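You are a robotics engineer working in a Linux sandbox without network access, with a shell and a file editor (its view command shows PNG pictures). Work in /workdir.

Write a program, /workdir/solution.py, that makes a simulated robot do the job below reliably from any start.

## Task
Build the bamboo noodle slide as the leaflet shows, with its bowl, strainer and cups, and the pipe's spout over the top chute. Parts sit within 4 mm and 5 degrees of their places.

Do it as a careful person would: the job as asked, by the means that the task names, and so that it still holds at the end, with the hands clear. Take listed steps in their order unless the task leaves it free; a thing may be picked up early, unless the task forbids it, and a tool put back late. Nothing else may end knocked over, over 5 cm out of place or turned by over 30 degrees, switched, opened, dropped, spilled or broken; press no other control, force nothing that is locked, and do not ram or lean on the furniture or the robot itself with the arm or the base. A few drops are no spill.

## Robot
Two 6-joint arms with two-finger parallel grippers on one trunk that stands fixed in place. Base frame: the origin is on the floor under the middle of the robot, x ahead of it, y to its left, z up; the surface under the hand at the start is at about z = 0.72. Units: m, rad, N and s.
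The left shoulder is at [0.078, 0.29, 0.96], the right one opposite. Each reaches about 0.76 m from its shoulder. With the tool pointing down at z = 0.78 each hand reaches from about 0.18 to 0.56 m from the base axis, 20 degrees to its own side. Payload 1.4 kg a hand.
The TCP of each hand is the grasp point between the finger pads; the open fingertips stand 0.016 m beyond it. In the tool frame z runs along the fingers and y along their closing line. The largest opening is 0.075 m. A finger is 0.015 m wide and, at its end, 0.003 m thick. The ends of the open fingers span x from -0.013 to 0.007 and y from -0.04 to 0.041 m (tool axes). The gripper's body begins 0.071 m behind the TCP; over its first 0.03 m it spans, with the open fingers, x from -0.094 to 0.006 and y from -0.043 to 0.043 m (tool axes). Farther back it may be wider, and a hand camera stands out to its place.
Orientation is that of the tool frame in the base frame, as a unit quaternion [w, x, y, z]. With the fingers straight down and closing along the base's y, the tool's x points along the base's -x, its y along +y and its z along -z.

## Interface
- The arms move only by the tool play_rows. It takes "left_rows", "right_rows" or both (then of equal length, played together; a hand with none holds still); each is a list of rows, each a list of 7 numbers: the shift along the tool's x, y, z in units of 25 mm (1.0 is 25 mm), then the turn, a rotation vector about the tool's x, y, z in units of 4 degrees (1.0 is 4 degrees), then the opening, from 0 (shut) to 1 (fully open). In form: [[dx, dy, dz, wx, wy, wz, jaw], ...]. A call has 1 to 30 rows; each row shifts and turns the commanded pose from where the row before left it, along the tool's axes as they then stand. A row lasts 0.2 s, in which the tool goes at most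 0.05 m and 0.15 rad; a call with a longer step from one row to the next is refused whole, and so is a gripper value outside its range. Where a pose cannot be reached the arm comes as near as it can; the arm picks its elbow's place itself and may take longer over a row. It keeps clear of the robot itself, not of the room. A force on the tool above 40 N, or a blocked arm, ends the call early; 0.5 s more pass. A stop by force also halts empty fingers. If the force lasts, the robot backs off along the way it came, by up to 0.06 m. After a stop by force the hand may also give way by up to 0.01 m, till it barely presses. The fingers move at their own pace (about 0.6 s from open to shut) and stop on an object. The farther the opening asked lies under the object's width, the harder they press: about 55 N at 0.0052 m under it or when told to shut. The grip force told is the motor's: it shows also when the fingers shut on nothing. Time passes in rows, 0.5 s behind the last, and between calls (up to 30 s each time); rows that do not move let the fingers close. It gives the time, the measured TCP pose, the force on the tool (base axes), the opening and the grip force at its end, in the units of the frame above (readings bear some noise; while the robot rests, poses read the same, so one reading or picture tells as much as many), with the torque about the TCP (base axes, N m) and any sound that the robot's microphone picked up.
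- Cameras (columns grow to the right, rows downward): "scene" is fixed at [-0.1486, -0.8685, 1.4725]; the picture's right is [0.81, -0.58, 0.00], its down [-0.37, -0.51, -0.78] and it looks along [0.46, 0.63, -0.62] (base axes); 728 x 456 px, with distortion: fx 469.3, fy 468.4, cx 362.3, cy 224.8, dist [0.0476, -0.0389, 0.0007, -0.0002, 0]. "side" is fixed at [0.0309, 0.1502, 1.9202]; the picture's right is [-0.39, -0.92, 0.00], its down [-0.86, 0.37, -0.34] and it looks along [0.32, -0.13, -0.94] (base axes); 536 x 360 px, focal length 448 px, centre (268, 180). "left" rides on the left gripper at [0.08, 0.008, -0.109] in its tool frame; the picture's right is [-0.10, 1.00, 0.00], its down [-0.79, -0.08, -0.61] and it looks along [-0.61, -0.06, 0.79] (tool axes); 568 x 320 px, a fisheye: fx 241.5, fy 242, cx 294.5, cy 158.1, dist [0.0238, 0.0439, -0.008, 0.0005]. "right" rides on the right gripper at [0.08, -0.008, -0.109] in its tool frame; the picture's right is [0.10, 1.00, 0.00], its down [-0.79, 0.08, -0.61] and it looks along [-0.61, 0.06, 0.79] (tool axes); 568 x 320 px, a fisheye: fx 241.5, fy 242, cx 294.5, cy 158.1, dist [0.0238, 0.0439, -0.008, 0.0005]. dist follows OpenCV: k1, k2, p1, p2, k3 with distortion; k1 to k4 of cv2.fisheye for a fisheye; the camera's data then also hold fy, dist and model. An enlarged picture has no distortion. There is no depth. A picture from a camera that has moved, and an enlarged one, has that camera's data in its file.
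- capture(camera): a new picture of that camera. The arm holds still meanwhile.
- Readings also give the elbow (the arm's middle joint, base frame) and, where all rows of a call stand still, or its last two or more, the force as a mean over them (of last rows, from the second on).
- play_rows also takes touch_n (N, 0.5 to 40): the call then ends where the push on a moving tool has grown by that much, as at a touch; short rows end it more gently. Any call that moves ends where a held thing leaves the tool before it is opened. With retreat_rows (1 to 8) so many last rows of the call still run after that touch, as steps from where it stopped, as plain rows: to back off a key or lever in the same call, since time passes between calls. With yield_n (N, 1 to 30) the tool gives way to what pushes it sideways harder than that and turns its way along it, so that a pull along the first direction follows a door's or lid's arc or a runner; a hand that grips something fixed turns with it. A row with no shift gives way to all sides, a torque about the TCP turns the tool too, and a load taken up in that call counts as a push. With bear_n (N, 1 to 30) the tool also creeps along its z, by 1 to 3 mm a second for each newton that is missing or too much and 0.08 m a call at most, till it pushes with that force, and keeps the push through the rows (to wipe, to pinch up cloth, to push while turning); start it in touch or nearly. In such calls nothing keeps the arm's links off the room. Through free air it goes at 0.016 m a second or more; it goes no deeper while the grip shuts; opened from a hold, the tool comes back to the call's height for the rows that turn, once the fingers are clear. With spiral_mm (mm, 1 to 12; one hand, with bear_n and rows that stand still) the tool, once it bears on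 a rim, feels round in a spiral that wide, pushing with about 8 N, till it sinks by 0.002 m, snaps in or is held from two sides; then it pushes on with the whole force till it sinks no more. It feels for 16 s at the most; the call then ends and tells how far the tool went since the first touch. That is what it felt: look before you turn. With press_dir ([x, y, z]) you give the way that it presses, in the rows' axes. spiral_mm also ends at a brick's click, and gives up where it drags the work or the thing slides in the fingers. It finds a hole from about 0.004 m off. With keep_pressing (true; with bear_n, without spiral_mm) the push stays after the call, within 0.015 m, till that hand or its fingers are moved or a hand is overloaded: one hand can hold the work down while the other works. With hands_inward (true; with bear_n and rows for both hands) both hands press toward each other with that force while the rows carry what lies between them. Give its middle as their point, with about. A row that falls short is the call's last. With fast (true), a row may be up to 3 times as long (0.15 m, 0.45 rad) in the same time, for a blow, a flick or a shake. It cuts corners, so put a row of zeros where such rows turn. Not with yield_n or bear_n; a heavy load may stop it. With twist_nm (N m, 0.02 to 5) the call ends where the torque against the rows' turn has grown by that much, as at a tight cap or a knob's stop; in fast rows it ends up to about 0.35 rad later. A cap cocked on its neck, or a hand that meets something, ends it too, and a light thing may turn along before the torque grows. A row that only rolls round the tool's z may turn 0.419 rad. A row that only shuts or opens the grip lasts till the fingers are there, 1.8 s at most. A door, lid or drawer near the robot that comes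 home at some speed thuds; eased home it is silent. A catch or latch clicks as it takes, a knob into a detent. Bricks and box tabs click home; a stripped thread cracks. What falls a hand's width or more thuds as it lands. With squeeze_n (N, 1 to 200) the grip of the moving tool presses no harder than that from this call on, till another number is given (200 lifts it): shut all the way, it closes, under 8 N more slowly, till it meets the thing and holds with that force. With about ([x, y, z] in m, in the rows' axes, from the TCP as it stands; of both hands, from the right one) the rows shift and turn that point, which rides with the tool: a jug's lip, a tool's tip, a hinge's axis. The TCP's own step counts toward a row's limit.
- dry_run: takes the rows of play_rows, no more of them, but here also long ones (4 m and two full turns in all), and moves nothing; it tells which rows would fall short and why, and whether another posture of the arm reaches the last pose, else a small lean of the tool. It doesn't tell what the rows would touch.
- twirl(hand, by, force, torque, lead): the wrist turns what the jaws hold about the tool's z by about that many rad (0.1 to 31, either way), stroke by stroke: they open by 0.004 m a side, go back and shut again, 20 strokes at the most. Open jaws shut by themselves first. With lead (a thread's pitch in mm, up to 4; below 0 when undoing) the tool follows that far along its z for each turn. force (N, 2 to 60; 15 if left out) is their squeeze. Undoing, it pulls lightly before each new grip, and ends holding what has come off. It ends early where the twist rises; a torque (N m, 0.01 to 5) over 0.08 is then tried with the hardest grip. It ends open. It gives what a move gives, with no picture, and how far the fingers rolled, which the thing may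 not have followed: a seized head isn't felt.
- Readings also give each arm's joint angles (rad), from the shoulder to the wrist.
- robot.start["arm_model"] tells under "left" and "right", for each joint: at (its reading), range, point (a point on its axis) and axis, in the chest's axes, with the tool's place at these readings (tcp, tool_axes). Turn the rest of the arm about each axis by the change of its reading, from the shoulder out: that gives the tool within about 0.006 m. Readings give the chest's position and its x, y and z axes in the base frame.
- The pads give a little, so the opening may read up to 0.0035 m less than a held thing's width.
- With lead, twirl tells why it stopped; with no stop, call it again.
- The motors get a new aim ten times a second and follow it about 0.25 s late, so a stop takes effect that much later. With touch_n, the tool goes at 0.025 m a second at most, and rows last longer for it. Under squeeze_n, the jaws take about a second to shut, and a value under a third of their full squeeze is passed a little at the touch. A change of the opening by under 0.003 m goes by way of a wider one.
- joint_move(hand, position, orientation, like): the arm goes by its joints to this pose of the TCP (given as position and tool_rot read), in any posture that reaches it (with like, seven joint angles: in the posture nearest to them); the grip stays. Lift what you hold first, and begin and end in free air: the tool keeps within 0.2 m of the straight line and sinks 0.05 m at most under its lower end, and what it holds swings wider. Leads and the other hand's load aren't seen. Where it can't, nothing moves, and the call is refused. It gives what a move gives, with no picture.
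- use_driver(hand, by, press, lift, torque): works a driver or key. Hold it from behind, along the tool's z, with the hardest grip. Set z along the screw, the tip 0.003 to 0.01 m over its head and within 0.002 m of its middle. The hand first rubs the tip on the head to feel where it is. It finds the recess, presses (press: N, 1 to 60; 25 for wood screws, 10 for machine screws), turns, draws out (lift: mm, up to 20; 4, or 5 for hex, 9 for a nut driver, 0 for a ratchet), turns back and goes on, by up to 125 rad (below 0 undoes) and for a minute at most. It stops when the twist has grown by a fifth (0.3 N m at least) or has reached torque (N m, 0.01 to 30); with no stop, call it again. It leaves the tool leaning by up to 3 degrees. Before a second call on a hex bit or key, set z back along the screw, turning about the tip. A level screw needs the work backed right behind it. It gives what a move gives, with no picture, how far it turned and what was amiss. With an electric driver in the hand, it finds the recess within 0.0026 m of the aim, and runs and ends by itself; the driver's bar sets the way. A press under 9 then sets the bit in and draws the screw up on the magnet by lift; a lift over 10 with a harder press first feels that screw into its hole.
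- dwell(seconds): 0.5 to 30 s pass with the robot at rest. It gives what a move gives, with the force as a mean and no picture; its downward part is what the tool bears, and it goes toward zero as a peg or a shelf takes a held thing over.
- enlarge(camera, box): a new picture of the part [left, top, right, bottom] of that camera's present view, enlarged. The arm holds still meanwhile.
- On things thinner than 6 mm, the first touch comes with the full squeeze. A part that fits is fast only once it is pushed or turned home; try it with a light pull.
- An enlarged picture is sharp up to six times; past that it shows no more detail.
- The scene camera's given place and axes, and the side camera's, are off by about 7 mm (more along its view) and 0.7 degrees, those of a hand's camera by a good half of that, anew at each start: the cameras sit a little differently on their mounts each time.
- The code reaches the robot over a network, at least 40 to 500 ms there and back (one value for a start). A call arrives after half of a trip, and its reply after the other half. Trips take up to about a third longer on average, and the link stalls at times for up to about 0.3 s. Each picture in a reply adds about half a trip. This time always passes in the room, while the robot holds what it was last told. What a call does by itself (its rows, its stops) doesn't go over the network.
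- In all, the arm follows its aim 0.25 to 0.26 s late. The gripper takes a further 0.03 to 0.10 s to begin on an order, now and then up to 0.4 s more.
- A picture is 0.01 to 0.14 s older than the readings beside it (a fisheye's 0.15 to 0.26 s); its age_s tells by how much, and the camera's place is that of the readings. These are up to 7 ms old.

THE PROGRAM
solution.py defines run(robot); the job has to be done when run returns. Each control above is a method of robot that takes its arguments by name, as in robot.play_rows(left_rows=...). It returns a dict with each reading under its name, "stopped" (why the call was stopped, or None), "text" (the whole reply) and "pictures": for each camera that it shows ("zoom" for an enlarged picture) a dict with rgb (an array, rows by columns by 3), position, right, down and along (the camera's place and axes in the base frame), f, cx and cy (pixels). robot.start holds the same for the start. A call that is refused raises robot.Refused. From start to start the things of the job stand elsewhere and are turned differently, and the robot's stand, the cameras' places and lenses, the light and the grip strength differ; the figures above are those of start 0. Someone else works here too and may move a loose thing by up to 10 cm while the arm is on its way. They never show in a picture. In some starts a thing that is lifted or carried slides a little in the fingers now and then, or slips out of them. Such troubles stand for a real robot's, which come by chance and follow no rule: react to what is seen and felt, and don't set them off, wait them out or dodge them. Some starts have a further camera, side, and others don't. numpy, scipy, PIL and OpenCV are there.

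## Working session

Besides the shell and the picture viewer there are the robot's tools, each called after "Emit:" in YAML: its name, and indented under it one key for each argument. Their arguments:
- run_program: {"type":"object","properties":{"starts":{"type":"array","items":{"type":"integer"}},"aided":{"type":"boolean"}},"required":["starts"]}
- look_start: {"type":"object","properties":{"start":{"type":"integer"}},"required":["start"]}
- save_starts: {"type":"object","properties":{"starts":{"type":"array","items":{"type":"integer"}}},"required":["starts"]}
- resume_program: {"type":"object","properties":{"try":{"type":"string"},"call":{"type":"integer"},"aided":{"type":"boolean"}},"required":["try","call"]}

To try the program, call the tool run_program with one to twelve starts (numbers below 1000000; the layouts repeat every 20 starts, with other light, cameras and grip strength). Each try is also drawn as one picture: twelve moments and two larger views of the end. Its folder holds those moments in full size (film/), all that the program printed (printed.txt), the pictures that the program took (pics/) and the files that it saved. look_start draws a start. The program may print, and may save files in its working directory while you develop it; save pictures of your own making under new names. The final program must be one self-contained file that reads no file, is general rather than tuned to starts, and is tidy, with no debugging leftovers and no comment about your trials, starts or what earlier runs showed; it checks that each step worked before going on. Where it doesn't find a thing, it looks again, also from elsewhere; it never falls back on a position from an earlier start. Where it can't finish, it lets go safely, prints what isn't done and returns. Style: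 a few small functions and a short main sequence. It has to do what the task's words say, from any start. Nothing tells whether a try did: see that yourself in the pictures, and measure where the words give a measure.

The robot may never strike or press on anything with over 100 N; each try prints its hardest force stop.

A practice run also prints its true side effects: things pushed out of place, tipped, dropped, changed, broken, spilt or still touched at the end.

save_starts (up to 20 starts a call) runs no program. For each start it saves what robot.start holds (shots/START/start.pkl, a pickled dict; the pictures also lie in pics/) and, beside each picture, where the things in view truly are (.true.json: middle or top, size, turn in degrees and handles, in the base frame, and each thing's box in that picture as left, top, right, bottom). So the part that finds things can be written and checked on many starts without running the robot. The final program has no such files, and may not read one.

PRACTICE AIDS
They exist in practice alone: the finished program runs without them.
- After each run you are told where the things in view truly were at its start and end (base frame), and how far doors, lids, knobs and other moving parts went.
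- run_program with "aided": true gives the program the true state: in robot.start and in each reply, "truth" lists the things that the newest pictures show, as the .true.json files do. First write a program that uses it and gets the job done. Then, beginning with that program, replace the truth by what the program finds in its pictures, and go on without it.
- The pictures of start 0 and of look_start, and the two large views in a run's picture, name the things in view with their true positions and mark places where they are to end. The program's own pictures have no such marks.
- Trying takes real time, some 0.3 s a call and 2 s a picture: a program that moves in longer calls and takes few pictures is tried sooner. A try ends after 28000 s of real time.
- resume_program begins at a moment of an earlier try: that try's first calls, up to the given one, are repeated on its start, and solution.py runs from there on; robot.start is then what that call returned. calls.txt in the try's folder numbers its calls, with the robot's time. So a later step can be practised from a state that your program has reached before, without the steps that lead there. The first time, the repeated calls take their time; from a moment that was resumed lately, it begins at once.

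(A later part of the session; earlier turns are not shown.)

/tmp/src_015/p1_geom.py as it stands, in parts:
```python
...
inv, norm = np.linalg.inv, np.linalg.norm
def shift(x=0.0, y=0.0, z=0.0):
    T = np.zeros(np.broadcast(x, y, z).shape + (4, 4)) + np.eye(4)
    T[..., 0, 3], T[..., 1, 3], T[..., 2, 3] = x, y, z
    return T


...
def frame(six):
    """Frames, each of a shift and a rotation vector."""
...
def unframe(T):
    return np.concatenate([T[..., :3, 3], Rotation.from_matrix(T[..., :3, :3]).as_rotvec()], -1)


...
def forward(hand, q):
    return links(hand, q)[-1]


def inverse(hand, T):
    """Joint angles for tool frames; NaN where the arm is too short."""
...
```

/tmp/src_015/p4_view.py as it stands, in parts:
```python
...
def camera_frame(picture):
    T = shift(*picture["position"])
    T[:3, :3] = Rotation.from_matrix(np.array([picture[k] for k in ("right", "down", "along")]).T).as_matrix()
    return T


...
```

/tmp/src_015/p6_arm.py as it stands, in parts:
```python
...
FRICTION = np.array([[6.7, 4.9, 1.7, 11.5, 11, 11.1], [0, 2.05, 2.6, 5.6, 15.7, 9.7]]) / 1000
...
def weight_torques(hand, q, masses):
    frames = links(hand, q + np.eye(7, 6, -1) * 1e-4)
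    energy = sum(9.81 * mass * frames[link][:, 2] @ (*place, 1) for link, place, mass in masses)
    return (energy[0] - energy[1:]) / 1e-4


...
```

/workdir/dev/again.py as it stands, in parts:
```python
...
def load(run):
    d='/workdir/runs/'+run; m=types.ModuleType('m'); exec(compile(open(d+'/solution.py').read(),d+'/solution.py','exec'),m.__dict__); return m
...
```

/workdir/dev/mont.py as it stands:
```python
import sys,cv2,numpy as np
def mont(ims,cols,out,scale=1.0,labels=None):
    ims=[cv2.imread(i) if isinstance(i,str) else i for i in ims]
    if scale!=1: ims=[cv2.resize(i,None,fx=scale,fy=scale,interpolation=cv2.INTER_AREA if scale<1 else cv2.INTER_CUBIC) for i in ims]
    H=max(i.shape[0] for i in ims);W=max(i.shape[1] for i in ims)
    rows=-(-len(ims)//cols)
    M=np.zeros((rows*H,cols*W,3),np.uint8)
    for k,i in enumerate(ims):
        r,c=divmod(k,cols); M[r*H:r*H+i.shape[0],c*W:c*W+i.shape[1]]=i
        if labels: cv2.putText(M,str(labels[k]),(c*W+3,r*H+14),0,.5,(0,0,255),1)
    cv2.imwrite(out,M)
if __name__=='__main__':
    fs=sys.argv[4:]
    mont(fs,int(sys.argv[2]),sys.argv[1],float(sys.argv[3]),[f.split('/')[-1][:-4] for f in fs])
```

```bash
cd /workdir/dev; cat drift.py | head -40; cat ../src/p1_geom.py; python - <<'E'
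import pickle
L=pickle.load(open('/workdir/runs/015_start26/log.pkl','rb'))
for i in (237,238,250):
    n,k,r=L[i]; print(i,n,{a:(b if a[-4:]!='rows' else len(b)) for a,b in k.items()}); print(r['text'][:900])
E
```

```text
from leads import *
o=moves(sys.argv[1]); W=int(sys.argv[2])
def jac(h,q):
    T=forward(h,q+np.eye(7,6,-1)*1e-6); d=unframe(inv(T[0])@T[1:])/1e-6; R=T[0][:3,:3]; return np.c_[d[:,:3]@R.T,d[:,3:]@R.T].T
for h in SIDE:
    M=[m for m in o if m['h']==h and np.isfinite(m['c']).all()]
    for k in range(0,len(M)-8,W):
        A=[];b=[]
        for m in M[k:k+W]:
            c=m['c']; Ji=inv(jac(h,m['q'])); p=forward(h,m['q'])[:3,3]-[.45,0,.85]; S=np.eye(6); S[:3,3:]=-np.cross(np.eye(3),p).T*-1
            if m['q'][2]<.9 or abs(m['F']).max()>4.6: continue
            for j in range(6):
                d=np.diff(c[:,j]); d=d[abs(d)>3e-4]
                if len(d)<2: continue
                s=np.sign(d[-1]); n=len(d)-np.flatnonzero(np.r_[True,np.sign(d)!=s])[-1]; run=abs(d[len(d)-n:].sum())
                if run>2*FRICTION[:,j].mean()+.02: A.append(np.r_[(Ji@S)[j],s*np.eye(6)[j]]); b.append((c[-1]-m['q'])[j])
        A=np.array(A); b=np.array(b); pr=np.r_[np.zeros(6),FRICTION.mean(0)]
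        x=pr+np.linalg.solve(A.T@A+np.eye(12)*.03,A.T@(b-A@pr)); print(h[0],M[k]['i'],len(b),(x*1e3).round(1),'rms %.1f'%(np.std(b-A@x)*1e3))
"""Builds the bamboo noodle slide in the order that its leaflet shows.

Every part has a model. Pictures are matched against the models' edges, which gives the places
of the parts, the true place of each camera, and how a part sits in the hand.
"""
import collections
import contextlib
import functools
import itertools

import cv2
import numpy as np
from scipy.linalg import block_diag
from scipy.ndimage import binary_dilation, binary_opening
from scipy.spatial import Delaunay, cKDTree
from scipy.spatial.transform import Rotation

# ---------------------------------------------------------------- frames

X, Y, Z = np.eye(3)
inv, norm = np.linalg.inv, np.linalg.norm


def shift(x=0.0, y=0.0, z=0.0):
    T = np.zeros(np.broadcast(x, y, z).shape + (4, 4)) + np.eye(4)
    T[..., 0, 3], T[..., 1, 3], T[..., 2, 3] = x, y, z
    return T


def turn(axis, angle):
    """Frames turned about the x (0), y (1) or z (2) axis."""
    angle = np.asarray(angle, float)
    T = np.zeros(angle.shape + (4, 4))
    i, j = (axis + 1) % 3, (axis + 2) % 3
    T[..., 3, 3] = T[..., axis, axis] = 1
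    T[..., i, i] = T[..., j, j] = np.cos(angle)
    T[..., j, i] = np.sin(angle)
    T[..., i, j] = -np.sin(angle)
    return T


def frame(six):
    """Frames, each of a shift and a rotation vector."""
    six = np.array(six, float)
    T = np.zeros(six.shape[:-1] + (4, 4))
    T[..., :3, :3] = Rotation.from_rotvec(six[..., 3:]).as_matrix()
    T[..., :3, 3], T[..., 3, 3] = six[..., :3], 1
    return T


def unframe(T):
    return np.concatenate([T[..., :3, 3], Rotation.from_matrix(T[..., :3, :3]).as_rotvec()], -1)


def apply(T, points):
    return np.asarray(points) @ np.swapaxes(T[..., :3, :3], -1, -2) + (T[:3, 3] if T.ndim == 2 else T[..., None, :3, 3])


def unit(v):
    return v / np.maximum(norm(v, axis=-1, keepdims=True), 1e-12)


def yaw_of(T):
    return np.arctan2(T[1, 0] - T[0, 1], T[0, 0] + T[1, 1])


def wrap(angle):
    return (angle + np.pi) % (2 * np.pi) - np.pi


# ---------------------------------------------------------------- the arms' kinematics

SIDE = {"left": 1.0, "right": -1.0}
JOINT_LOW = np.array([-2.583, -1.536, 0.035, -1.536, 0.035, -2.059])
JOINT_HIGH = np.array([3.019, 2.059, 3.054, 1.536, 3.107, 2.059])


def links(hand, q):
    """Frames of the six links; the last is the tool's."""
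    q, s = np.asarray(q, float), -SIDE[hand]
    a = shift(0.06, -0.3 * s, 0.96) @ turn(2, s * q[..., 0])
    b = a @ shift(0.02) @ turn(1, q[..., 1])
    c = b @ shift(z=0.264) @ turn(1, q[..., 2])
    d = c @ shift(-0.06, 0, 0.245) @ turn(1, q[..., 3])
    e = d @ shift(z=0.074) @ turn(0, s * (q[..., 4] - np.pi / 2))
    return a, b, c, d, e, e @ turn(2, s * q[..., 5]) @ shift(0.044, 0, 0.1663)


def forward(hand, q):
    return links(hand, q)[-1]


def inverse(hand, T):
    """Joint angles for tool frames; NaN where the arm is too short."""
    s, R = -SIDE[hand], T[..., :3, :3]
    wrist = T[..., :3, 3] - 0.044 * R[..., 0] - 0.1663 * R[..., 2] - [0.06, -0.3 * s, 0.96]
    swing = np.arctan2(wrist[..., 1], wrist[..., 0])
    M = turn(2, -swing)[..., :3, :3] @ R
    pitch = np.arctan2(M[..., 0, 2], M[..., 2, 2]) % (2 * np.pi)
    r = np.hypot(wrist[..., 0], wrist[..., 1]) - 0.02 - 0.074 * np.sin(pitch)
    z = wrist[..., 2] - 0.074 * np.cos(pitch)
    upper, fore = 0.264, np.hypot(0.06, 0.245)
    with np.errstate(invalid="ignore"):
        bend = np.arccos((r * r + z * z - upper ** 2 - fore ** 2) / (2 * upper * fore))
    shoulder = np.arctan2(r, z) - np.arctan2(fore * np.sin(bend), upper + fore * np.cos(bend))
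    elbow = bend + np.arctan2(0.06, 0.245)
    return np.stack([s * swing, shoulder, elbow, pitch - shoulder - elbow,
                     np.pi / 2 - s * np.arcsin(np.clip(M[..., 1, 2], -1, 1)),
                     s * np.arctan2(M[..., 1, 0], M[..., 1, 1])], -1)


237 play_rows {'left_rows': 15}
time: 479.8
left_position: [0.3083, 0.2845, 1.0918]
left_tool_rot: [0.273, 0.248, 0.929, -0.039]
left_contact_force: [1.6, 0.5, 2.6]
left_wrist_torque: [0.02, -0.08, -0.01]
left_finger_gap: 0.0608
left_grip_force: 0.0
left_joint angles: [0.002, -0.328, 0.0, 1.688, 1.258, 1.363, -0.463]
left_elbow: [-0.005, 0.3, 1.2101]
right_position: [0.2902, -0.2857, 1.0959]
right_tool_rot: [0.242, -0.288, 0.925, 0.05]
right_contact_force: [0.7, 1.8, -0.8]
right_wrist_torque: [-0.04, -0.09, -0.07]
right_finger_gap: 0.0394
right_grip_force: 0.1
right_joint angles: [-0.01, -0.316, 0.0, 1.637, 1.377, 1.332, -0.559]
right_elbow: [-0.002, -0.299, 1.2111]
left joints allow a turn about the tool's z of: [1.571, -2.793]
chest position: [0.0, -0.0, 0.9599]
chest axes: [[1.0, 0.0, 0.0], [0.0, 1.0, 0.0], [0.0, 0.0, 1.0]]
238 joint_move {'hand': 'right', 'position': [0.28771318739113455, -0.28501303321446314, 1.098909314902704], 'orientation': [0.24583101104877692, -0.2920840359073785, 0.922762328574558, 0.05257104657939238], 'like': [-0.012985914472759603, -0.32484412269025886, 0.0, 1.6309321220458726, 1.387533329285387, 1.3221418013206419, -0.5691703833620473]}
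time: 480.6
left_position: [0.3081, 0.2841, 1.0916]
left_tool_rot: [0.273, 0.246, 0.929, -0.04]
left_contact_force: [1.2, 0.4, 2.0]
left_wrist_torque: [0.08, -0.09, -0.01]
left_finger_gap: 0.0608
left_grip_force: 0.1
left_joint angles: [0.003, -0.328, 0.0, 1.688, 1.258, 1.363, -0.459]
left_elbow: [-0.005, 0.3, 1.2101]
right_position: [0.2902, -0.2858, 1.0959]
right_tool_rot: [0.242, -0.288, 0.925, 0.05]
right_contact_force: [1.3, 0.3, 0.0]
right_wrist_torque: [-0.04, -0.02, -0.04]
right_finger_gap: 0.0394
right_grip_force: 0.0
right_joint angles: [-0.01, -0.316, 0.0, 1.637, 1.377, 1.332, -0.559]
right_elbow: [-0.002, -0.299, 1.2111]
chest position: [0.0, -0.0, 0.9599]
chest axes: [[1.0, 0.0, 0.0], [0.0, 1.0, 0.0], [0.0, 0.0, 1.0]]
250 play_rows {'right_rows': 12}
time: 509.1
left_position: [0.3068, 0.2838, 1.0901]
left_tool_rot: [0.271, 0.245, 0.93, -0.04]
left_contact_force: [1.7, 0.0, 0.7]
left_wrist_torque: [0.05, -0.08, -0.01]
left_finger_gap: 0.0608
left_grip_force: 0.0
left_joint angles: [0.003, -0.33, 0.0, 1.693, 1.26, 1.363, -0.457]
left_elbow: [-0.0059, 0.2999, 1.21]
right_position: [0.5085, -0.1338, 0.8518]
right_tool_rot: [-0.252, 0.674, 0.674, 0.169]
right_contact_force: [0.8, 0.3, 1.3]
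right_wrist_torque: [-0.03, 0.03, 0.01]
right_finger_gap: 0.0226
right_grip_force: 55.0
right_joint angles: [0.077, 0.941, 0.0, 1.189, 1.094, 0.96, 1.623]
right_elbow: [0.2929, -0.282, 1.115]
right joints allow a turn about the tool's z of: [0.349, -3.84]
chest position: [0.0, -0.0, 0.9599]
chest axes: [[1.0, 0.0, 0.0], [0.0, 1.0, 0.0], [0.0, 0.0, 1.0]]
```

```bash
cd /workdir/dev; cat > t45.py <<'E'
"""all moves of a batch: commands, readings -> /tmp/mvNNN.pkl"""
from again import *
import glob,re,os
from scipy.spatial.transform import Rotation as R
out={}
for d in sorted(glob.glob('/workdir/runs/'+sys.argv[1]+'_*')):
    run=os.path.basename(d); m=load(run); L=pickle.load(open(d+'/log.pkl','rb')); st=L[0][2]
    def pose(p,q): T=m.shift(*p); T[:3,:3]=R.from_quat(np.roll(q,-1)).as_matrix(); return T
    C={h:pose(st[h+'_position'],st[h+'_tool_rot']) for h in m.SIDE}; mount={h:m.inv(C[h])@m.camera_frame(st['pictures'][h]) for h in C}; out[run]=calls=[]
    for i,(n,k,x) in enumerate(L):
        if isinstance(x,str): continue
        if n=='joint_move': C[k['hand']]=pose(k['position'],k['orientation']); calls.append(dict(i=i,h=k['hand'],reset=True,q=np.delete(x[k['hand']+'_joint angles'],2),t=x['time']))
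        if n=='play_rows':
            h='left' if 'left_rows' in k else 'right'; cs=[m.inverse(h,C[h])]
            for row in k[h+'_rows']: C[h]=C[h]@m.frame(np.array(row[:6])*m.ROW_UNITS); cs.append(m.inverse(h,C[h]))
            q=np.delete(x[h+'_joint angles'],2); q0=q; fine=False
            if i+1<len(L) and L[i+1][0]=='capture' and L[i+1][1]['camera']==h: q=m.inverse(h,m.camera_frame(L[i+1][2]['pictures'][h])@m.inv(mount[h])); fine=True
            calls.append(dict(i=i,h=h,reset=False,q=q,q0=q0,fine=fine,cs=np.array(cs),rows=np.array(k[h+'_rows']),F=np.array(x[h+'_contact_force']),M=np.array(x[h+'_wrist_torque']),gap=x[h+'_finger_gap'],grip=x[h+'_grip_force'],t=x['time'],stopped=x['stopped']))
pickle.dump(out,open('/tmp/mv%s.pkl'%sys.argv[1],'wb'))
E
export OMP_NUM_THREADS=1; python t45.py 015
cat > t46.py <<'E'
from again import *
m=load('015_start20'); D=pickle.load(open('/tmp/mv015.pkl','rb'))
def jac(h,q):
    T=m.forward(h,q+np.eye(7,6,-1)*1e-6); d=m.unframe(m.inv(T[0])@T[1:])/1e-6; R=T[0][:3,:3]; return np.c_[d[:,:3]@R.T,d[:,3:]@R.T].T
if __name__=='__main__':
  run,h,a,b=sys.argv[1],sys.argv[2],int(sys.argv[3]),int(sys.argv[4])
  for d in D[run]:
    if d['h']!=h or not a<=d['i']<=b: continue
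    if d['reset']: print(d['i'],'reset'); continue
    q,cs=d['q'],d['cs']; own=m.weight_torques(h,q,m.MASSES); J=jac(h,q); tau=J.T@np.r_[d['F'],d['M']]
    print(d['i'],len(cs)-1,'q3 %.2f'%q[2],'lead',((cs[-1]-q)*1e3).round().astype(int),'-S tau',(-m.SOFTNESS*tau*1e3).round().astype(int),'fr',((m.FRICTION[0]+m.FRICTION[1]*abs(own))*1e3).round().astype(int)[1:4],'last',((cs[-1]-cs[max(-6,-len(cs))])*1e3).round().astype(int)[1:4])
E
python t46.py 015_start26 right 236 345
```

```text
238 reset
239 18 q3 1.90 lead [ 9 23 10 -7 20 -7] -S tau [  3   7  -1 -31 -10  -7] fr [20 14 13] last [ 92  33 -48]
241 13 q3 1.97 lead [ -4  19   8 -10   3  -4] -S tau [ -4  10   9   8 -13   0] fr [21 13 13] last [  7   8 -17]
243 7 q3 2.02 lead [ -8  17  14 -14  16  -8] -S tau [ -3   8   0 -27  -5  -5] fr [21 12 13] last [ 31  27 -69]
244 1 q3 2.02 lead [ -8  15  14 -13  16  -8] -S tau [  0   5  -2 -25  -1  -2] fr [21 12 13] last [0 0 0]
245 11 q3 1.96 lead [  1 -23 -15   7   9   2] -S tau [ -1 -12  -6  17  31   0] fr [20 13 13] last [-27 -22  49]
247 30 q3 1.40 lead [ -7  22 -25  -2 -23  36] -S tau [  -8  -11  -29 -121   -6   13] fr [24 16 12] last [ 42 -86   1]
248 21 q3 1.14 lead [ -5  20   3 -12 -19  10] -S tau [-10   7  -3 -42  20  12] fr [28 15 12] last [122   1   1]
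250 12 q3 1.18 lead [ -1  15  19 -19  -8   7] -S tau [ 0  8  6  8 13 -3] fr [28 15 12] last [  6   7 -12]
254 11 q3 1.15 lead [ -1  13  24 -24  -7   3] -S tau [ -5   6   0 -20  15  -2] fr [28 15 12] last [  6   7 -13]
258 13 q3 1.18 lead [  4  48  21 -46  20  -3] -S tau [  4  30  10 -42  32   3] fr [28 15 12] last [ 11   8 -19]
259 24 q3 1.18 lead [  7  33   6 -50  50   0] -S tau [ -10   14  -19 -150   34   28] fr [28 15 12] last [ 39 -32  20]
260 6 q3 1.18 lead [ 17  41  33 -54  50  12] -S tau [17 45 25 -2 41 -2] fr [28 15 12] last [ 15  14 -28]
264 8 q3 1.14 lead [  2 -37  -9  -1  -2   0] -S tau [  1 -16  -9   3 -29   1] fr [28 15 12] last [-14 -18  32]
266 11 q3 1.11 lead [ -2  15  21 -21 -11   5] -S tau [ 2 15 10  8 22 -3] fr [28 15 12] last [  6   8 -13]
270 15 q3 1.14 lead [  5  47  27 -53  18  -2] -S tau [  6  39  19 -24  48  -3] fr [29 15 12] last [ 11   8 -19]
271 24 q3 1.14 lead [  9  33   2 -40  48  -2] -S tau [ -2  13  -9 -94  21  16] fr [29 15 12] last [ 41 -31  22]
272 6 q3 1.14 lead [ 19  38  32 -49  52   3] -S tau [ 17  38  14 -43  34   3] fr [29 15 13] last [ 15  11 -22]
276 8 q3 1.09 lead [  2 -40  -4  -4  -4  -1] -S tau [  3 -19 -10   5 -37   2] fr [29 15 13] last [-15 -19  35]
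278 11 q3 1.20 lead [ -1  13  27 -28  -7   5] -S tau [ 6  9  4 -6  3  0] fr [28 15 12] last [  6   7 -13]
282 14 q3 1.22 lead [  4  46  27 -54  19  -2] -S tau [  1  33  14 -33  49  -3] fr [28 15 12] last [ 12   8 -20]
283 24 q3 1.24 lead [  8  32   2 -38  51   1] -S tau [ -10   14  -17 -132   38   26] fr [28 15 12] last [ 37 -31  20]
284 6 q3 1.23 lead [ 17  40  32 -47  52  15] -S tau [ -3  31   5 -66  52  17] fr [28 15 12] last [ 16  11 -19]
288 8 q3 1.19 lead [  2 -41  -4  -2  -4   0] -S tau [  2 -14 -10  -9 -30   6] fr [28 15 12] last [-15 -16  32]
290 11 q3 1.19 lead [ -2   6  32 -30  -7   5] -S tau [ -3   7   1 -15  13   0] fr [28 15 12] last [  6   7 -13]
294 11 q3 1.21 lead [ -2   8  19 -21  -9   5] -S tau [ -5   0  -4 -21   2   7] fr [28 15 12] last [  6   7 -13]
296 12 q3 1.19 lead [ -1   7  36 -35  -8   5] -S tau [ -5   8  -1 -32  23   7] fr [28 15 12] last [  6   7 -13]
298 13 q3 1.21 lead [  5  45  26 -50  20  -3] -S tau [ 11  39  19 -18  41  -3] fr [28 15 12] last [ 12   8 -20]
299 24 q3 1.23 lead [  9  31   4 -44  47  -6] -S tau [  3  21  -1 -76  34   7] fr [28 15 12] last [ 37 -31  20]
300 6 q3 1.22 lead [ 18  37  34 -52  50   2] -S tau [  8  41  15 -45  52   5] fr [28 15 12] last [ 15  13 -24]
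304 9 q3 1.19 lead [  2 -38 -15   9  -4  -2] -S tau [  4 -15  -7   7 -30   0] fr [28 15 12] last [-14 -16  30]
305 1 q3 1.18 lead [  2 -38 -11   7  -4  -2] -S tau [  0 -11  -7  -2 -23   5] fr [28 15 12] last [0 0 0]
306 9 q3 1.12 lead [  1 -42  -7   1  -6   0] -S tau [  1 -14  -9  -6 -31   2] fr [28 15 12] last [-11 -23  34]
307 28 q3 1.94 lead [ -2   7  19 -18   3  -6] -S tau [ -2   1  -6 -32  10   3] fr [21 12 15] last [171  -1   1]
309 12 q3 1.97 lead [ -8  13  19 -17 -13  -8] -S tau [ -4   2  -2 -21  12  -5] fr [21 11 15] last [ 11   6 -14]
311 8 q3 1.98 lead [ -8  17  19 -27 -14 -12] -S tau [  1  17  11 -15  33  -5] fr [21 10 15] last [ 22   8 -31]
312 1 q3 1.98 lead [ -8  15  17 -20 -14 -12] -S tau [ -1   7   2 -24  22  -2] fr [21 10 15] last [0 0 0]
313 11 q3 1.81 lead [-12 -34  -1   4   7 -16] -S tau [-2 -7 -3 20 -1 -3] fr [22 12 15] last [-18 -58  89]
321 reset
322 15 q3 2.09 lead [  9  13  16 -16   9   7] -S tau [  6   6   2 -17 -22   6] fr [18 13 13] last [127  27 -25]
324 13 q3 2.15 lead [ -4   9  19 -17  -3  -7] -S tau [ -5   5   1 -12  17  -2] fr [19 13 12] last [  9   7 -18]
326 7 q3 2.20 lead [ -6  15  12 -15   0  -5] -S tau [-4  8  9 13 13 -5] fr [19 12 12] last [ 37  26 -77]
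327 1 q3 2.20 lead [ -6  15   9 -10   0  -5] -S tau [-3  7  4 -8  7 -1] fr [19 12 12] last [0 0 0]
328 11 q3 2.14 lead [ -1 -26 -13   5  -1  -2] -S tau [ -1  -9 -11 -13   6   3] fr [18 13 12] last [-31 -23  54]
330 30 q3 1.24 lead [  1  14 -10   0  -8  -8] -S tau [  5 -12 -20 -85 -11   3] fr [27 16 14] last [278 -44   5]
331 4 q3 1.24 lead [ 0 27 -6 -5 -9 -9] -S tau [  0  -1  -7 -44   1   0] fr [28 16 13] last [64  1  0]
333 11 q3 1.28 lead [ -3  19  18 -20  -3   1] -S tau [ -4   7   1 -20   5   3] fr [28 16 13] last [  6   9 -13]
337 15 q3 1.32 lead [ -2  21  19 -26  -2  -1] -S tau [ 2 21 14 14 -5 -1] fr [28 16 13] last [ 11  10 -21]
339 1 q3 1.32 lead [ -4  22  15 -19  -1   1] -S tau [  2  15   6 -14  -7   5] fr [28 16 13] last [0 0 0]
340 11 q3 1.35 lead [  5 -34  -8   7   5   5] -S tau [  3 -11  -7  -4   0   5] fr [27 16 13] last [-47 -20  51]
```

```bash
cd /workdir/dev; export OMP_NUM_THREADS=1; python t46.py 015_start29 left 28 82; python t46.py 015_start29 left 589 632;  python t46.py 015_start29 left 714 742
```

```text
29 reset
30 14 q3 1.80 lead [  3  20   4  -8  12 -11] -S tau [  2   7   3 -13  -5   0] fr [22 14 12] last [163  25 -82]
32 12 q3 1.89 lead [-4 24 -1  1 -6 -4] -S tau [ 0  7  4 -9 -5  1] fr [22 13 12] last [  9   6 -15]
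34 7 q3 1.92 lead [ -4  20   5  -5 -14   1] -S tau [ -4   8   2 -17   4  -4] fr [23 12 12] last [ 37  14 -49]
35 1 q3 1.92 lead [ -4  20   5  -5 -12   1] -S tau [-2 16  9 -3 -6 -2] fr [23 12 12] last [0 0 0]
36 11 q3 1.89 lead [ -2 -26 -20  15  -4   0] -S tau [  3 -14 -10   3   1  -1] fr [22 13 12] last [-30 -16  45]
38 18 q3 1.50 lead [ -3  22 -27  13  17  -7] -S tau [   7  -15  -30 -116    1  -26] fr [26 15 12] last [121  -2   3]
40 11 q3 1.61 lead [ 0 24 -6  2  3  3] -S tau [ -1   8   1 -15  -4  -3] fr [25 14 12] last [  7   6 -13]
44 11 q3 1.60 lead [ 1 22  1 -4  2  0] -S tau [ -1   4  -1 -20  -6  -2] fr [26 14 12] last [  8   6 -13]
46 12 q3 1.60 lead [ 0 24  1 -4  0 -1] -S tau [  0  13  10  13 -13   1] fr [26 14 12] last [  8   6 -13]
48 8 q3 1.62 lead [  0  27   7 -11   3   0] -S tau [  0  19  10  -8 -12   2] fr [26 14 12] last [ 14   7 -22]
50 1 q3 1.62 lead [ 0 22 10 -9  1  0] -S tau [  2  15   9   4 -20   2] fr [26 14 12] last [0 0 0]
51 11 q3 1.54 lead [  9 -23 -28  19   1  13] -S tau [  2 -14  -9  -5   6   1] fr [25 15 12] last [-33 -36  69]
57 reset
58 16 q3 1.30 lead [  2  25 -21  -9 -14  11] -S tau [   1   -9  -26 -129   -7    1] fr [28 17 14] last [ 29 -39 -38]
60 13 q3 1.26 lead [ -2  25 -18  -8  -9  -6] -S tau [  -6  -11  -26 -119    7   -7] fr [29 16 15] last [11 -6 -7]
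62 11 q3 1.27 lead [ -3  23 -17 -12 -11  -4] -S tau [   2  -10  -22 -103  -10   -4] fr [29 16 15] last [12 -6 -7]
64 7 q3 1.25 lead [  0  27 -26  -7 -16 -15] -S tau [  -3  -13  -34 -158    4  -10] fr [30 16 15] last [ 45 -20 -25]
65 1 q3 1.24 lead [  0  24 -15  -7 -11  -8] -S tau [  -2   -9  -27 -128    2   -6] fr [30 16 15] last [0 0 0]
66 11 q3 1.19 lead [ -2 -36 -23  11  -6   0] -S tau [  2 -22 -13 -14  -4   1] fr [29 17 15] last [-18 -21  39]
68 21 q3 1.23 lead [ -1  19 -12   7   7   8] -S tau [   2  -11  -23 -104   -4    2] fr [29 16 14] last [131   0   1]
70 12 q3 1.25 lead [ -4  16   7 -10  -9  -3] -S tau [-7  0 -2 -9 10 -5] fr [29 16 14] last [  6   7 -13]
73 12 q3 1.27 lead [ -3  22   7 -10  -7  -1] -S tau [-5 10  6  5  7 -2] fr [29 16 14] last [  6   6 -12]
75 8 q3 1.28 lead [ -1  24  18 -24   0   0] -S tau [-4 23 12  7  9 -2] fr [29 16 14] last [ 11   9 -20]
77 1 q3 1.28 lead [  0  21  21 -20   2   1] -S tau [-3 11  4 -6  6 -2] fr [29 16 14] last [0 0 0]
78 11 q3 1.33 lead [ -6 -22   1  24  -3 -13] -S tau [ -2   5  26 137   4  -5] fr [28 17 14] last [-50   5  46]
590 reset
591 16 q3 2.36 lead [ -1 -20  14 -17 -10  -6] -S tau [-6  0 14 45 14 -8] fr [19 14 18] last [-14 107 -52]
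593 13 q3 2.28 lead [ -1  16 -17 -12  -9  -2] -S tau [ -2  -3 -19 -64   4  -9] fr [21 13 18] last [18 -9 -9]
595 7 q3 2.22 lead [ -2  21 -18 -16 -12  -1] -S tau [ -5   1 -16 -53   6  -4] fr [22 13 17] last [ 70 -40 -25]
596 1 q3 2.21 lead [ -1  18 -13 -16 -11  -1] -S tau [ -2  -1 -15 -49  -1  -2] fr [22 13 17] last [0 0 0]
597 11 q3 2.19 lead [ -1 -27 -19   2  -3  -1] -S tau [ -4 -23 -17 -40   9  -2] fr [22 15 17] last [-39 -12  51]
599 24 q3 1.00 lead [ -1  33 -44  21 -15 -11] -S tau [ -10  -22  -37 -166   19  -20] fr [30 18 17] last [100   0   1]
603 11 q3 1.09 lead [ -4  25 -14  -8 -11  -1] -S tau [  1   3  -7 -49  -2  -8] fr [30 18 17] last [  6  15 -16]
607 14 q3 1.09 lead [ -4  27  -9 -12 -14  -4] -S tau [ -3   9   2 -11   5   0] fr [30 18 17] last [  6  14 -15]
611 14 q3 1.09 lead [ -5  22  -6 -15 -12   0] -S tau [ -1   5  -4 -38   1  -3] fr [30 18 17] last [  6  14 -16]
615 14 q3 1.09 lead [ -4  24 -11 -11 -15  -3] -S tau [  1  -5 -16 -86  -1  -8] fr [30 18 17] last [  6  14 -16]
619 14 q3 1.09 lead [ -4  25  -7 -10 -14  -2] -S tau [-5 14 12 31  3  0] fr [30 18 17] last [  6  14 -16]
623 9 q3 1.15 lead [-4 32  1 -2 -3 -1] -S tau [ 0 26 20 46 -1  2] fr [30 18 17] last [  5  20 -26]
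627 1 q3 1.15 lead [-3 27  3 -7 -2  0] -S tau [-2 11 10 26  4 -3] fr [30 18 17] last [0 0 0]
628 11 q3 1.30 lead [ -7 -24   1  26 -15 -11] -S tau [  3  10  30 141 -11  13] fr [27 18 17] last [-61  35  30]
716 reset
717 19 q3 1.83 lead [ -4  20  15 -19  19  10] -S tau [-5 15  9 24  6  7] fr [27 15 19] last [ 142   20 -214]
719 13 q3 1.69 lead [ -7  24 -22  19 -17 -12] -S tau [  6   5 -15 -39 -32  -1] fr [28 16 19] last [ 16 -19   6]
721 7 q3 1.56 lead [ -6  26 -27  29 -13 -11] -S tau [  4   0 -19 -55 -31  -4] fr [29 16 19] last [ 64 -82  21]
722 1 q3 1.56 lead [ -6  26 -24  23 -13 -11] -S tau [ -2   3 -14 -38 -18  -5] fr [29 16 19] last [0 0 0]
723 10 q3 1.56 lead [ -1 -38 -24   4  -1  -3] -S tau [  3 -27 -20 -52   2  -5] fr [29 17 19] last [-35 -34  38]
725 30 q3 0.95 lead [  5  22 -27  19 -30 -24] -S tau [  -9  -21  -37 -169   20  -31] fr [30 19 18] last [ 132 -181  255]
726 7 q3 0.83 lead [  5  37 -55  27 -24 -19] -S tau [ -20  -23  -37 -178   32  -36] fr [30 18 17] last [ 54 -74 105]
728 12 q3 0.91 lead [  0 -23 -20  -4 -11  -4] -S tau [ 16   4  22 130 -44  24] fr [30 18 17] last [ -6  21 -19]
732 11 q3 0.94 lead [  2 -20 -28  -1  -9  -1] -S tau [  5  -7  10  81 -29  15] fr [30 18 17] last [ -6  20 -18]
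734 11 q3 0.93 lead [  0 -26 -13  -7 -12  -5] -S tau [ 10  -1  14  94 -35  17] fr [30 18 17] last [ -6  19 -18]
736 11 q3 1.03 lead [ 1 -5 -3  5  2 -2] -S tau [ 16  24  33 130 -37  24] fr [30 18 17] last [  0  25 -27]
738 1 q3 1.02 lead [  1 -14   4  -7   1   1] -S tau [  7  11  24 115 -25  24] fr [30 18 17] last [0 0 0]
739 11 q3 1.08 lead [ -5 -14 -43  29 -17 -14] -S tau [  2 -14  -5   9 -19  -1] fr [28 18 17] last [-31 -34  61]
```

```bash
cd /workdir/dev; cat > t47.py <<'E'
from t46 import *
def senses(d):
    cs=d['cs']; s=np.zeros(6)
    for j in range(6):
        x=np.diff(cs[:,j]); 
        if abs(x[-1])>.003 and len(x)>3 and x[-1]*x[-3]<0: continue
        x=x[abs(x)>2e-4]
        if len(x)<2: continue
        g=np.sign(x[-1]); n=len(x)-np.flatnonzero(np.r_[True,np.sign(x)!=g])[-1]; run=abs(x[len(x)-n:].sum())
        s[j]=g*(run>2*d['fr'][j]+.008)
    return s
for run,v in D.items():
    for d in v:
        if d['reset']: continue
        h,q=d['h'],d['q']; d['own']=m.weight_torques(h,q,m.MASSES); d['fr']=m.FRICTION[0]+m.FRICTION[1]*abs(d['own']); d['s']=senses(d)
        held=d['grip']>20 and d['gap']>.002; d['load']=m.weight_torques(h,q,[(5,(0,0,.01),.06*held)])
        d['e']=q+d['s']*d['fr']-m.SOFTNESS*(.032*d['own']+d['load'])-d['cs'][-1]
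        d['k']=.264*.2522*np.sin(q[2]-.24)/np.sqrt(.264**2+.2522**2+2*.264*.2522*np.cos(q[2]-.24))
if __name__=='__main__':
  for run,h in [('015_start29','left'),('015_start21','left'),('015_start20','left'),('015_start26','right'),('015_start29','right')]:
    s=''
    for d in D[run]:
        if d['h']!=h: continue
        if d['reset']: s+='\n%d: '%d['i']
        elif d['s'][2] and np.abs(d['e']*d['s'])[1]<.015: s+='%s%+.1f%s '%('v' if d['s'][2]>0 else '^',-d['e'][2]*d['k']*1e3,'*' if len(d['cs'])>16 else '')
    print(run,h,s)
E
python t47.py | cut -c1-330
```

```text
015_start29 left v-0.1 v-0.0* ^-0.0* ^-0.5* ^+0.9* v+0.7* 
29: v-1.4 v-2.2 v-1.0 ^-0.7 v-2.7 v-1.6 v-1.5 ^-1.6 
57: ^-0.3* ^+0.2 ^-0.2 v-2.9* v-0.6 v-0.6 v+0.7 
231: ^+0.1* v-3.1 v-3.1 v-2.4 v-0.9 ^-2.0 v+0.4* 
297: v+0.2 ^+0.2 v-1.8 v-2.3 v-1.6 ^-2.1 v-0.7 
564: v-0.0* v-1.3 v-0.7 ^-0.3 v-0.6 v+1.6 v-1.8 
590: v+0.2* ^-0.3 ^-0.8 ^-1.9* v-2.8 v-2.3 v-2.0 v-2.5 v-2.1 v-1.3 v-2.0 v-0.1 
660: ^-1.4* v-2.9 v-2.5 v-0.5 ^-1.4 ^-0.0* v-0.4 v-0.1 v-1.0 v-0.1 
716: v+0.3* ^-0.6 ^-1.4 ^-0.3* v-2.2 v-1.6 v-0.8* 
785: v+0.1 v+0.1 ^+1.5 ^+0.9* v-0.6 v+1.1 ^+0.7 v+1.4* 
015_start21 left ^+0.1 v+0.6* ^-0.6* ^+1.2 v-1.0* v+0.8* 
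30: ^+1.4* 
42: ^+0.1* v+0.6 v-0.1 ^+0.6 v-1.0 v-0.1 ^-0.1 
68: v-0.8* ^+0.3 ^+0.5 v-0.9 v-1.8 v-0.4 ^-0.4* 
227: v-1.4 ^-1.1 ^-1.0 ^+0.2 ^-0.4* v-1.0 v-0.4 ^+0.3 v+1.3* 
440: v+0.1* v-1.1 ^-2.6 v-0.7 v+0.1 v-0.5 
463: ^-1.9 ^-2.2 ^-1.9* v-2.4 v-3.2 v-1.9 v-1.6 v-2.1 v-0.9 v-1.5 v-1.2* 
569: v-1.6 v-0.7 v+0.7 v-0.6 v-0.7* 
636: ^-1.4 ^-0.6* ^-1.0 v-0.9 v-0.5 v-0.8 
015_start20 left v+0.5 v-0.2* ^-0.3* ^+0.5 v+0.1* ^+0.4 
30: v+0.8* v+0.9 ^+0.2* 
77: v+0.4* v+0.1 ^-0.6 v-0.7 ^-0.3 v+0.7* 
201: v-0.1 ^+0.5 ^-0.2 ^+0.5* v+1.2 ^+0.9 v+0.0 v+1.8 ^+0.4 v+0.4 v+0.8 ^+1.2 v+0.8 ^+1.4 ^+0.9 v+0.9 
277: ^-0.3 ^-1.9 v+0.0 v-0.2 v+1.8 v+0.4* 
354: v-0.1 ^+0.1 ^-1.4 ^+1.0* v+1.0 v+0.6 v+0.7 v+2.3* 
015_start26 right v-0.0 v+1.2 ^+0.1* ^+0.5* v+0.5* v+0.2* v+0.2* ^+0.8* v+1.5* ^-0.2* 
54: v-1.5 v-0.5 v+0.7 ^-1.3 v-0.1 ^-0.2 v-0.3* 
105: v+0.5* v+0.7 v-0.7 ^+0.3 ^+0.8* v+1.0 v+0.9 v-0.6 ^-0.2 
136: v+0.2* v-0.5 v+0.0 ^-0.7 v-1.2 ^-0.6 
160: v-0.5* v+1.0 v-0.1 ^+0.2 v+1.1 ^+0.5 
186: v+0.3 ^-0.4 v-1.0 ^+1.0 ^-0.1* 
238: v-0.4* v-0.5 v+0.7 ^+0.3 ^-0.8* v+0.9 v+1.5 ^+1.1 v+1.1 v+1.8 ^+1.6 v+1.9 ^+1.8 v+2.5 v+2.9 ^+0.4 ^+1.3 ^+2.4 
321: v+1.7 v+0.5 ^+0.6 v+0.8 v+1.0 
346: v+0.4 ^-0.0 ^+1.3 v+0.5 v+0.8 ^-0.3 v-0.5* 
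400: v-0.2 v-0.0 ^-0.4 ^+0.4* v+0.0 v-0.2 v-0.5 v+0.7 
435: v+1.2* v+1.0 v+2.2 ^+0.8 ^+3.8* v+0.3 v+1.1 v+1.0 
488: ^+1.5* ^+1.2 ^-0.5 ^+0.9 v-1.1* v-0.0* v-1.3 v+0.4 v+0.3 v+0.6* 
015_start29 right v+0.5 v-0.2* ^+0.0 v+0.0* ^-0.1* v+0.7 
85: v-0.2 ^-0.6 v+0.2 ^-0.4 
110: v-0.4* v-0.1 v-0.6 ^+1.0 v-0.0 v+0.3 
137: ^+1.6 ^+0.0 ^+0.3* v+1.0 v+0.5 v+0.9 v+0.9 ^+1.6 v+1.4 v+0.7 v+0.1 ^+1.5 v+1.1 v+0.8 v+1.0 ^+0.9 v+0.1 v+1.0 v+0.9 v+1.3 v+1.5 ^+2.1 ^+1.5 v+0.9 ^+1.2 ^+1.9* 
255: ^-0.2* v-0.3 v+0.3 ^+0.7 ^+0.2* ^+0.5* v-0.2 v+0.5 ^-0.3 v-0.3 v+0.2 ^+0.6 v+0.5* 
324: v+0.8* ^+0.0 ^+0.4 ^-0.4 v+0.6 v-0.2 ^-0.0 v+0.5 ^-0.1 v+0.5 v+0.9 v+0.2 ^+1.0 v+0.9 v+0.8 
396: ^-0.0 ^+0.1 ^+0.4 v+0.2 v+0.8 v+0.5 ^+1.9 v+0.0 v+0.5 v-0.2 ^+1.7 v+0.9 v+0.7 v+0.2 v+1.0 ^+1.9 v+1.4 ^-0.1 v+0.6 
479: ^+0.2 ^+0.3 ^+0.6 v-0.6 v+1.6 ^+1.2 v+0.3 v+0.5 v+1.2 ^+1.3 v+1.2 v+0.7 ^+1.3 v+2.3 v+1.9 v+2.1 ^+0.7 v+1.8* v+1.6 ^+2.1* 
635: ^-0.6* ^-0.2 ^-0.2 v+0.0* v-0.1 v+0.6 ^+0.2 ^+0.5* 
688: ^-0.2* ^-0.7 ^+1.6* v+1.0 v+0.1 v-0.9 v+0.6* 
746: ^+0.4 ^+0.3 ^-0.5 ^+0.8 v-1.3* v+0.0 v-0.4 ^+1.0* 
```

```bash
cd /workdir/dev; head -c 1500 ../runs/015_start29/calls.txt | cut -c1-300; cat > t48.py <<'E'
from t47 import *
def test(fn,label):
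    E=[]
    for run,v in D.items():
        C={}
        for n,d in enumerate(v):
            h=d['h']
            if d['reset']: C[h]=None; continue
            if h not in C: continue
            if C[h] is None: C[h]=m.forward(h,d['cs'][0])
            C[h]=fn(C[h],d['rows'][:,:6])
            c=m.inverse(h,C[h])
            if d['s'][2] and np.abs(d['e']*d['s'])[1]<.015 and np.isfinite(c).all(): E.append((d['e']+d['cs'][-1]-c)[2]*d['k']*1e3)
    print(label,len(E),'sd %.3f'%np.std(E),'mad %.3f'%np.median(np.abs(E)))
def chain(C,rows):
    for T in m.frame(rows*m.ROW_UNITS): C=C@T
    return C
test(chain,'plain')
for k in (1,2,3): test(lambda C,r:chain(C,r.round(k)),'round%d'%k)
test(lambda C,r:chain(C,r.astype('f2').astype(float)),'f16')
for s in (.99,.997,1.003,1.01):
    test(lambda C,r:chain(C,r*[s,s,s,1,1,1]),'shift*%g'%s); test(lambda C,r:chain(C,r*[1,1,1,s,s,s]),'turn*%g'%s)
def mid(a):
    def f(C,r):
        r=r*m.ROW_UNITS; r[:,:3]+=a*np.cross(r[:,3:],r[:,:3]); return chain(C,r/m.ROW_UNITS)
    return f
for a in (-.05,.05,.5): test(mid(a),'mid%g'%a)
E
python t48.py
```

```text
1 3.0 s play_rows
2 6.2 s play_rows
3 6.2 s capture
4 6.3 s capture
5 6.4 s capture
6 6.5 s capture
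7 12.0 s play_rows
8 12.1 s capture
9 18.9 s play_rows
10 19.8 s play_rows
11 19.9 s capture
12 25.7 s play_rows
13 25.7 s capture
14 29.7 s play_rows
15 29.8 s capture
16 33.8 s play_rows
17 37.9 s play_rows
18 38.0 s capture
19 41.2 s play_rows
20 41.3 s capture
21 48.1 s play_rows
22 49.5 s play_rows
23 49.5 s capture
24 55.5 s play_rows
25 55.6 s capture
26 59.2 s play_rows
27 89.3 s enlarge
28 89.4 s enlarge
29 112.7 s joint_move
30 116.1 s play_rows
31 116.1 s capture
32 119.2 s play_rows
33 119.2 s capture
34 121.3 s play_rows
35 122.9 s play_rows
36 125.7 s play_rows
37 125.7 s capture
38 130.3 s play_rows
39 130.4 s capture
40 133.6 s play_rows
41 133.6 s capture
42 133.8 s enlarge
43 134.0 s enlarge
44 136.8 s play_rows
45 136.9 s capture
46 139.9 s play_rows
47 140.0 s capture
48 142.2 s play_rows
49 142.4 s capture
50 143.4 s play_rows
51 146.2 s play_rows
52 146.3 s capture
53 146.4 s capture
54 146.5 s capture
55 146.6 s capture
56 146.7 s capture
57 151.3 s joint_move
58 155.2 s play_rows
59 155.3 s capture
60 158.5 s play_rows
61 158.6 s capture
62 161.4 s play_rows
63 161.5 s capture
64 163.5 s play_rows
65 165.0 s play_rows
66 167.8 s play_rows
67 167.8 s capture
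68 172.8 s play_rows
69 172.9 s capture
70 176.2 s play_rows
71 176.3 s capture
72 176.5 s enlarge
73 179.6 s play_rows
74 179.6 s capture
75 181.9 s play_rows
76 181.9 s capture
77 183.0 s play_rows
plain 1362 sd 1.046 mad 0.668
round1 1350 sd 15.258 mad 5.272
round2 1362 sd 1.542 mad 0.923
round3 1362 sd 1.054 mad 0.670
f16 1362 sd 1.045 mad 0.675
shift*0.99 1362 sd 1.604 mad 1.388
turn*0.99 1362 sd 2.229 mad 1.224
shift*0.997 1362 sd 1.092 mad 0.758
turn*0.997 1362 sd 1.208 mad 0.799
shift*1.003 1362 sd 1.144 mad 0.809
turn*1.003 1362 sd 1.185 mad 0.726
shift*1.01 1362 sd 1.757 mad 1.531
turn*1.01 1362 sd 2.175 mad 1.137
mid-0.05 1362 sd 1.669 mad 1.292
mid0.05 1362 sd 1.750 mad 1.102
mid0.5 1362 sd 12.264 mad 10.155
```

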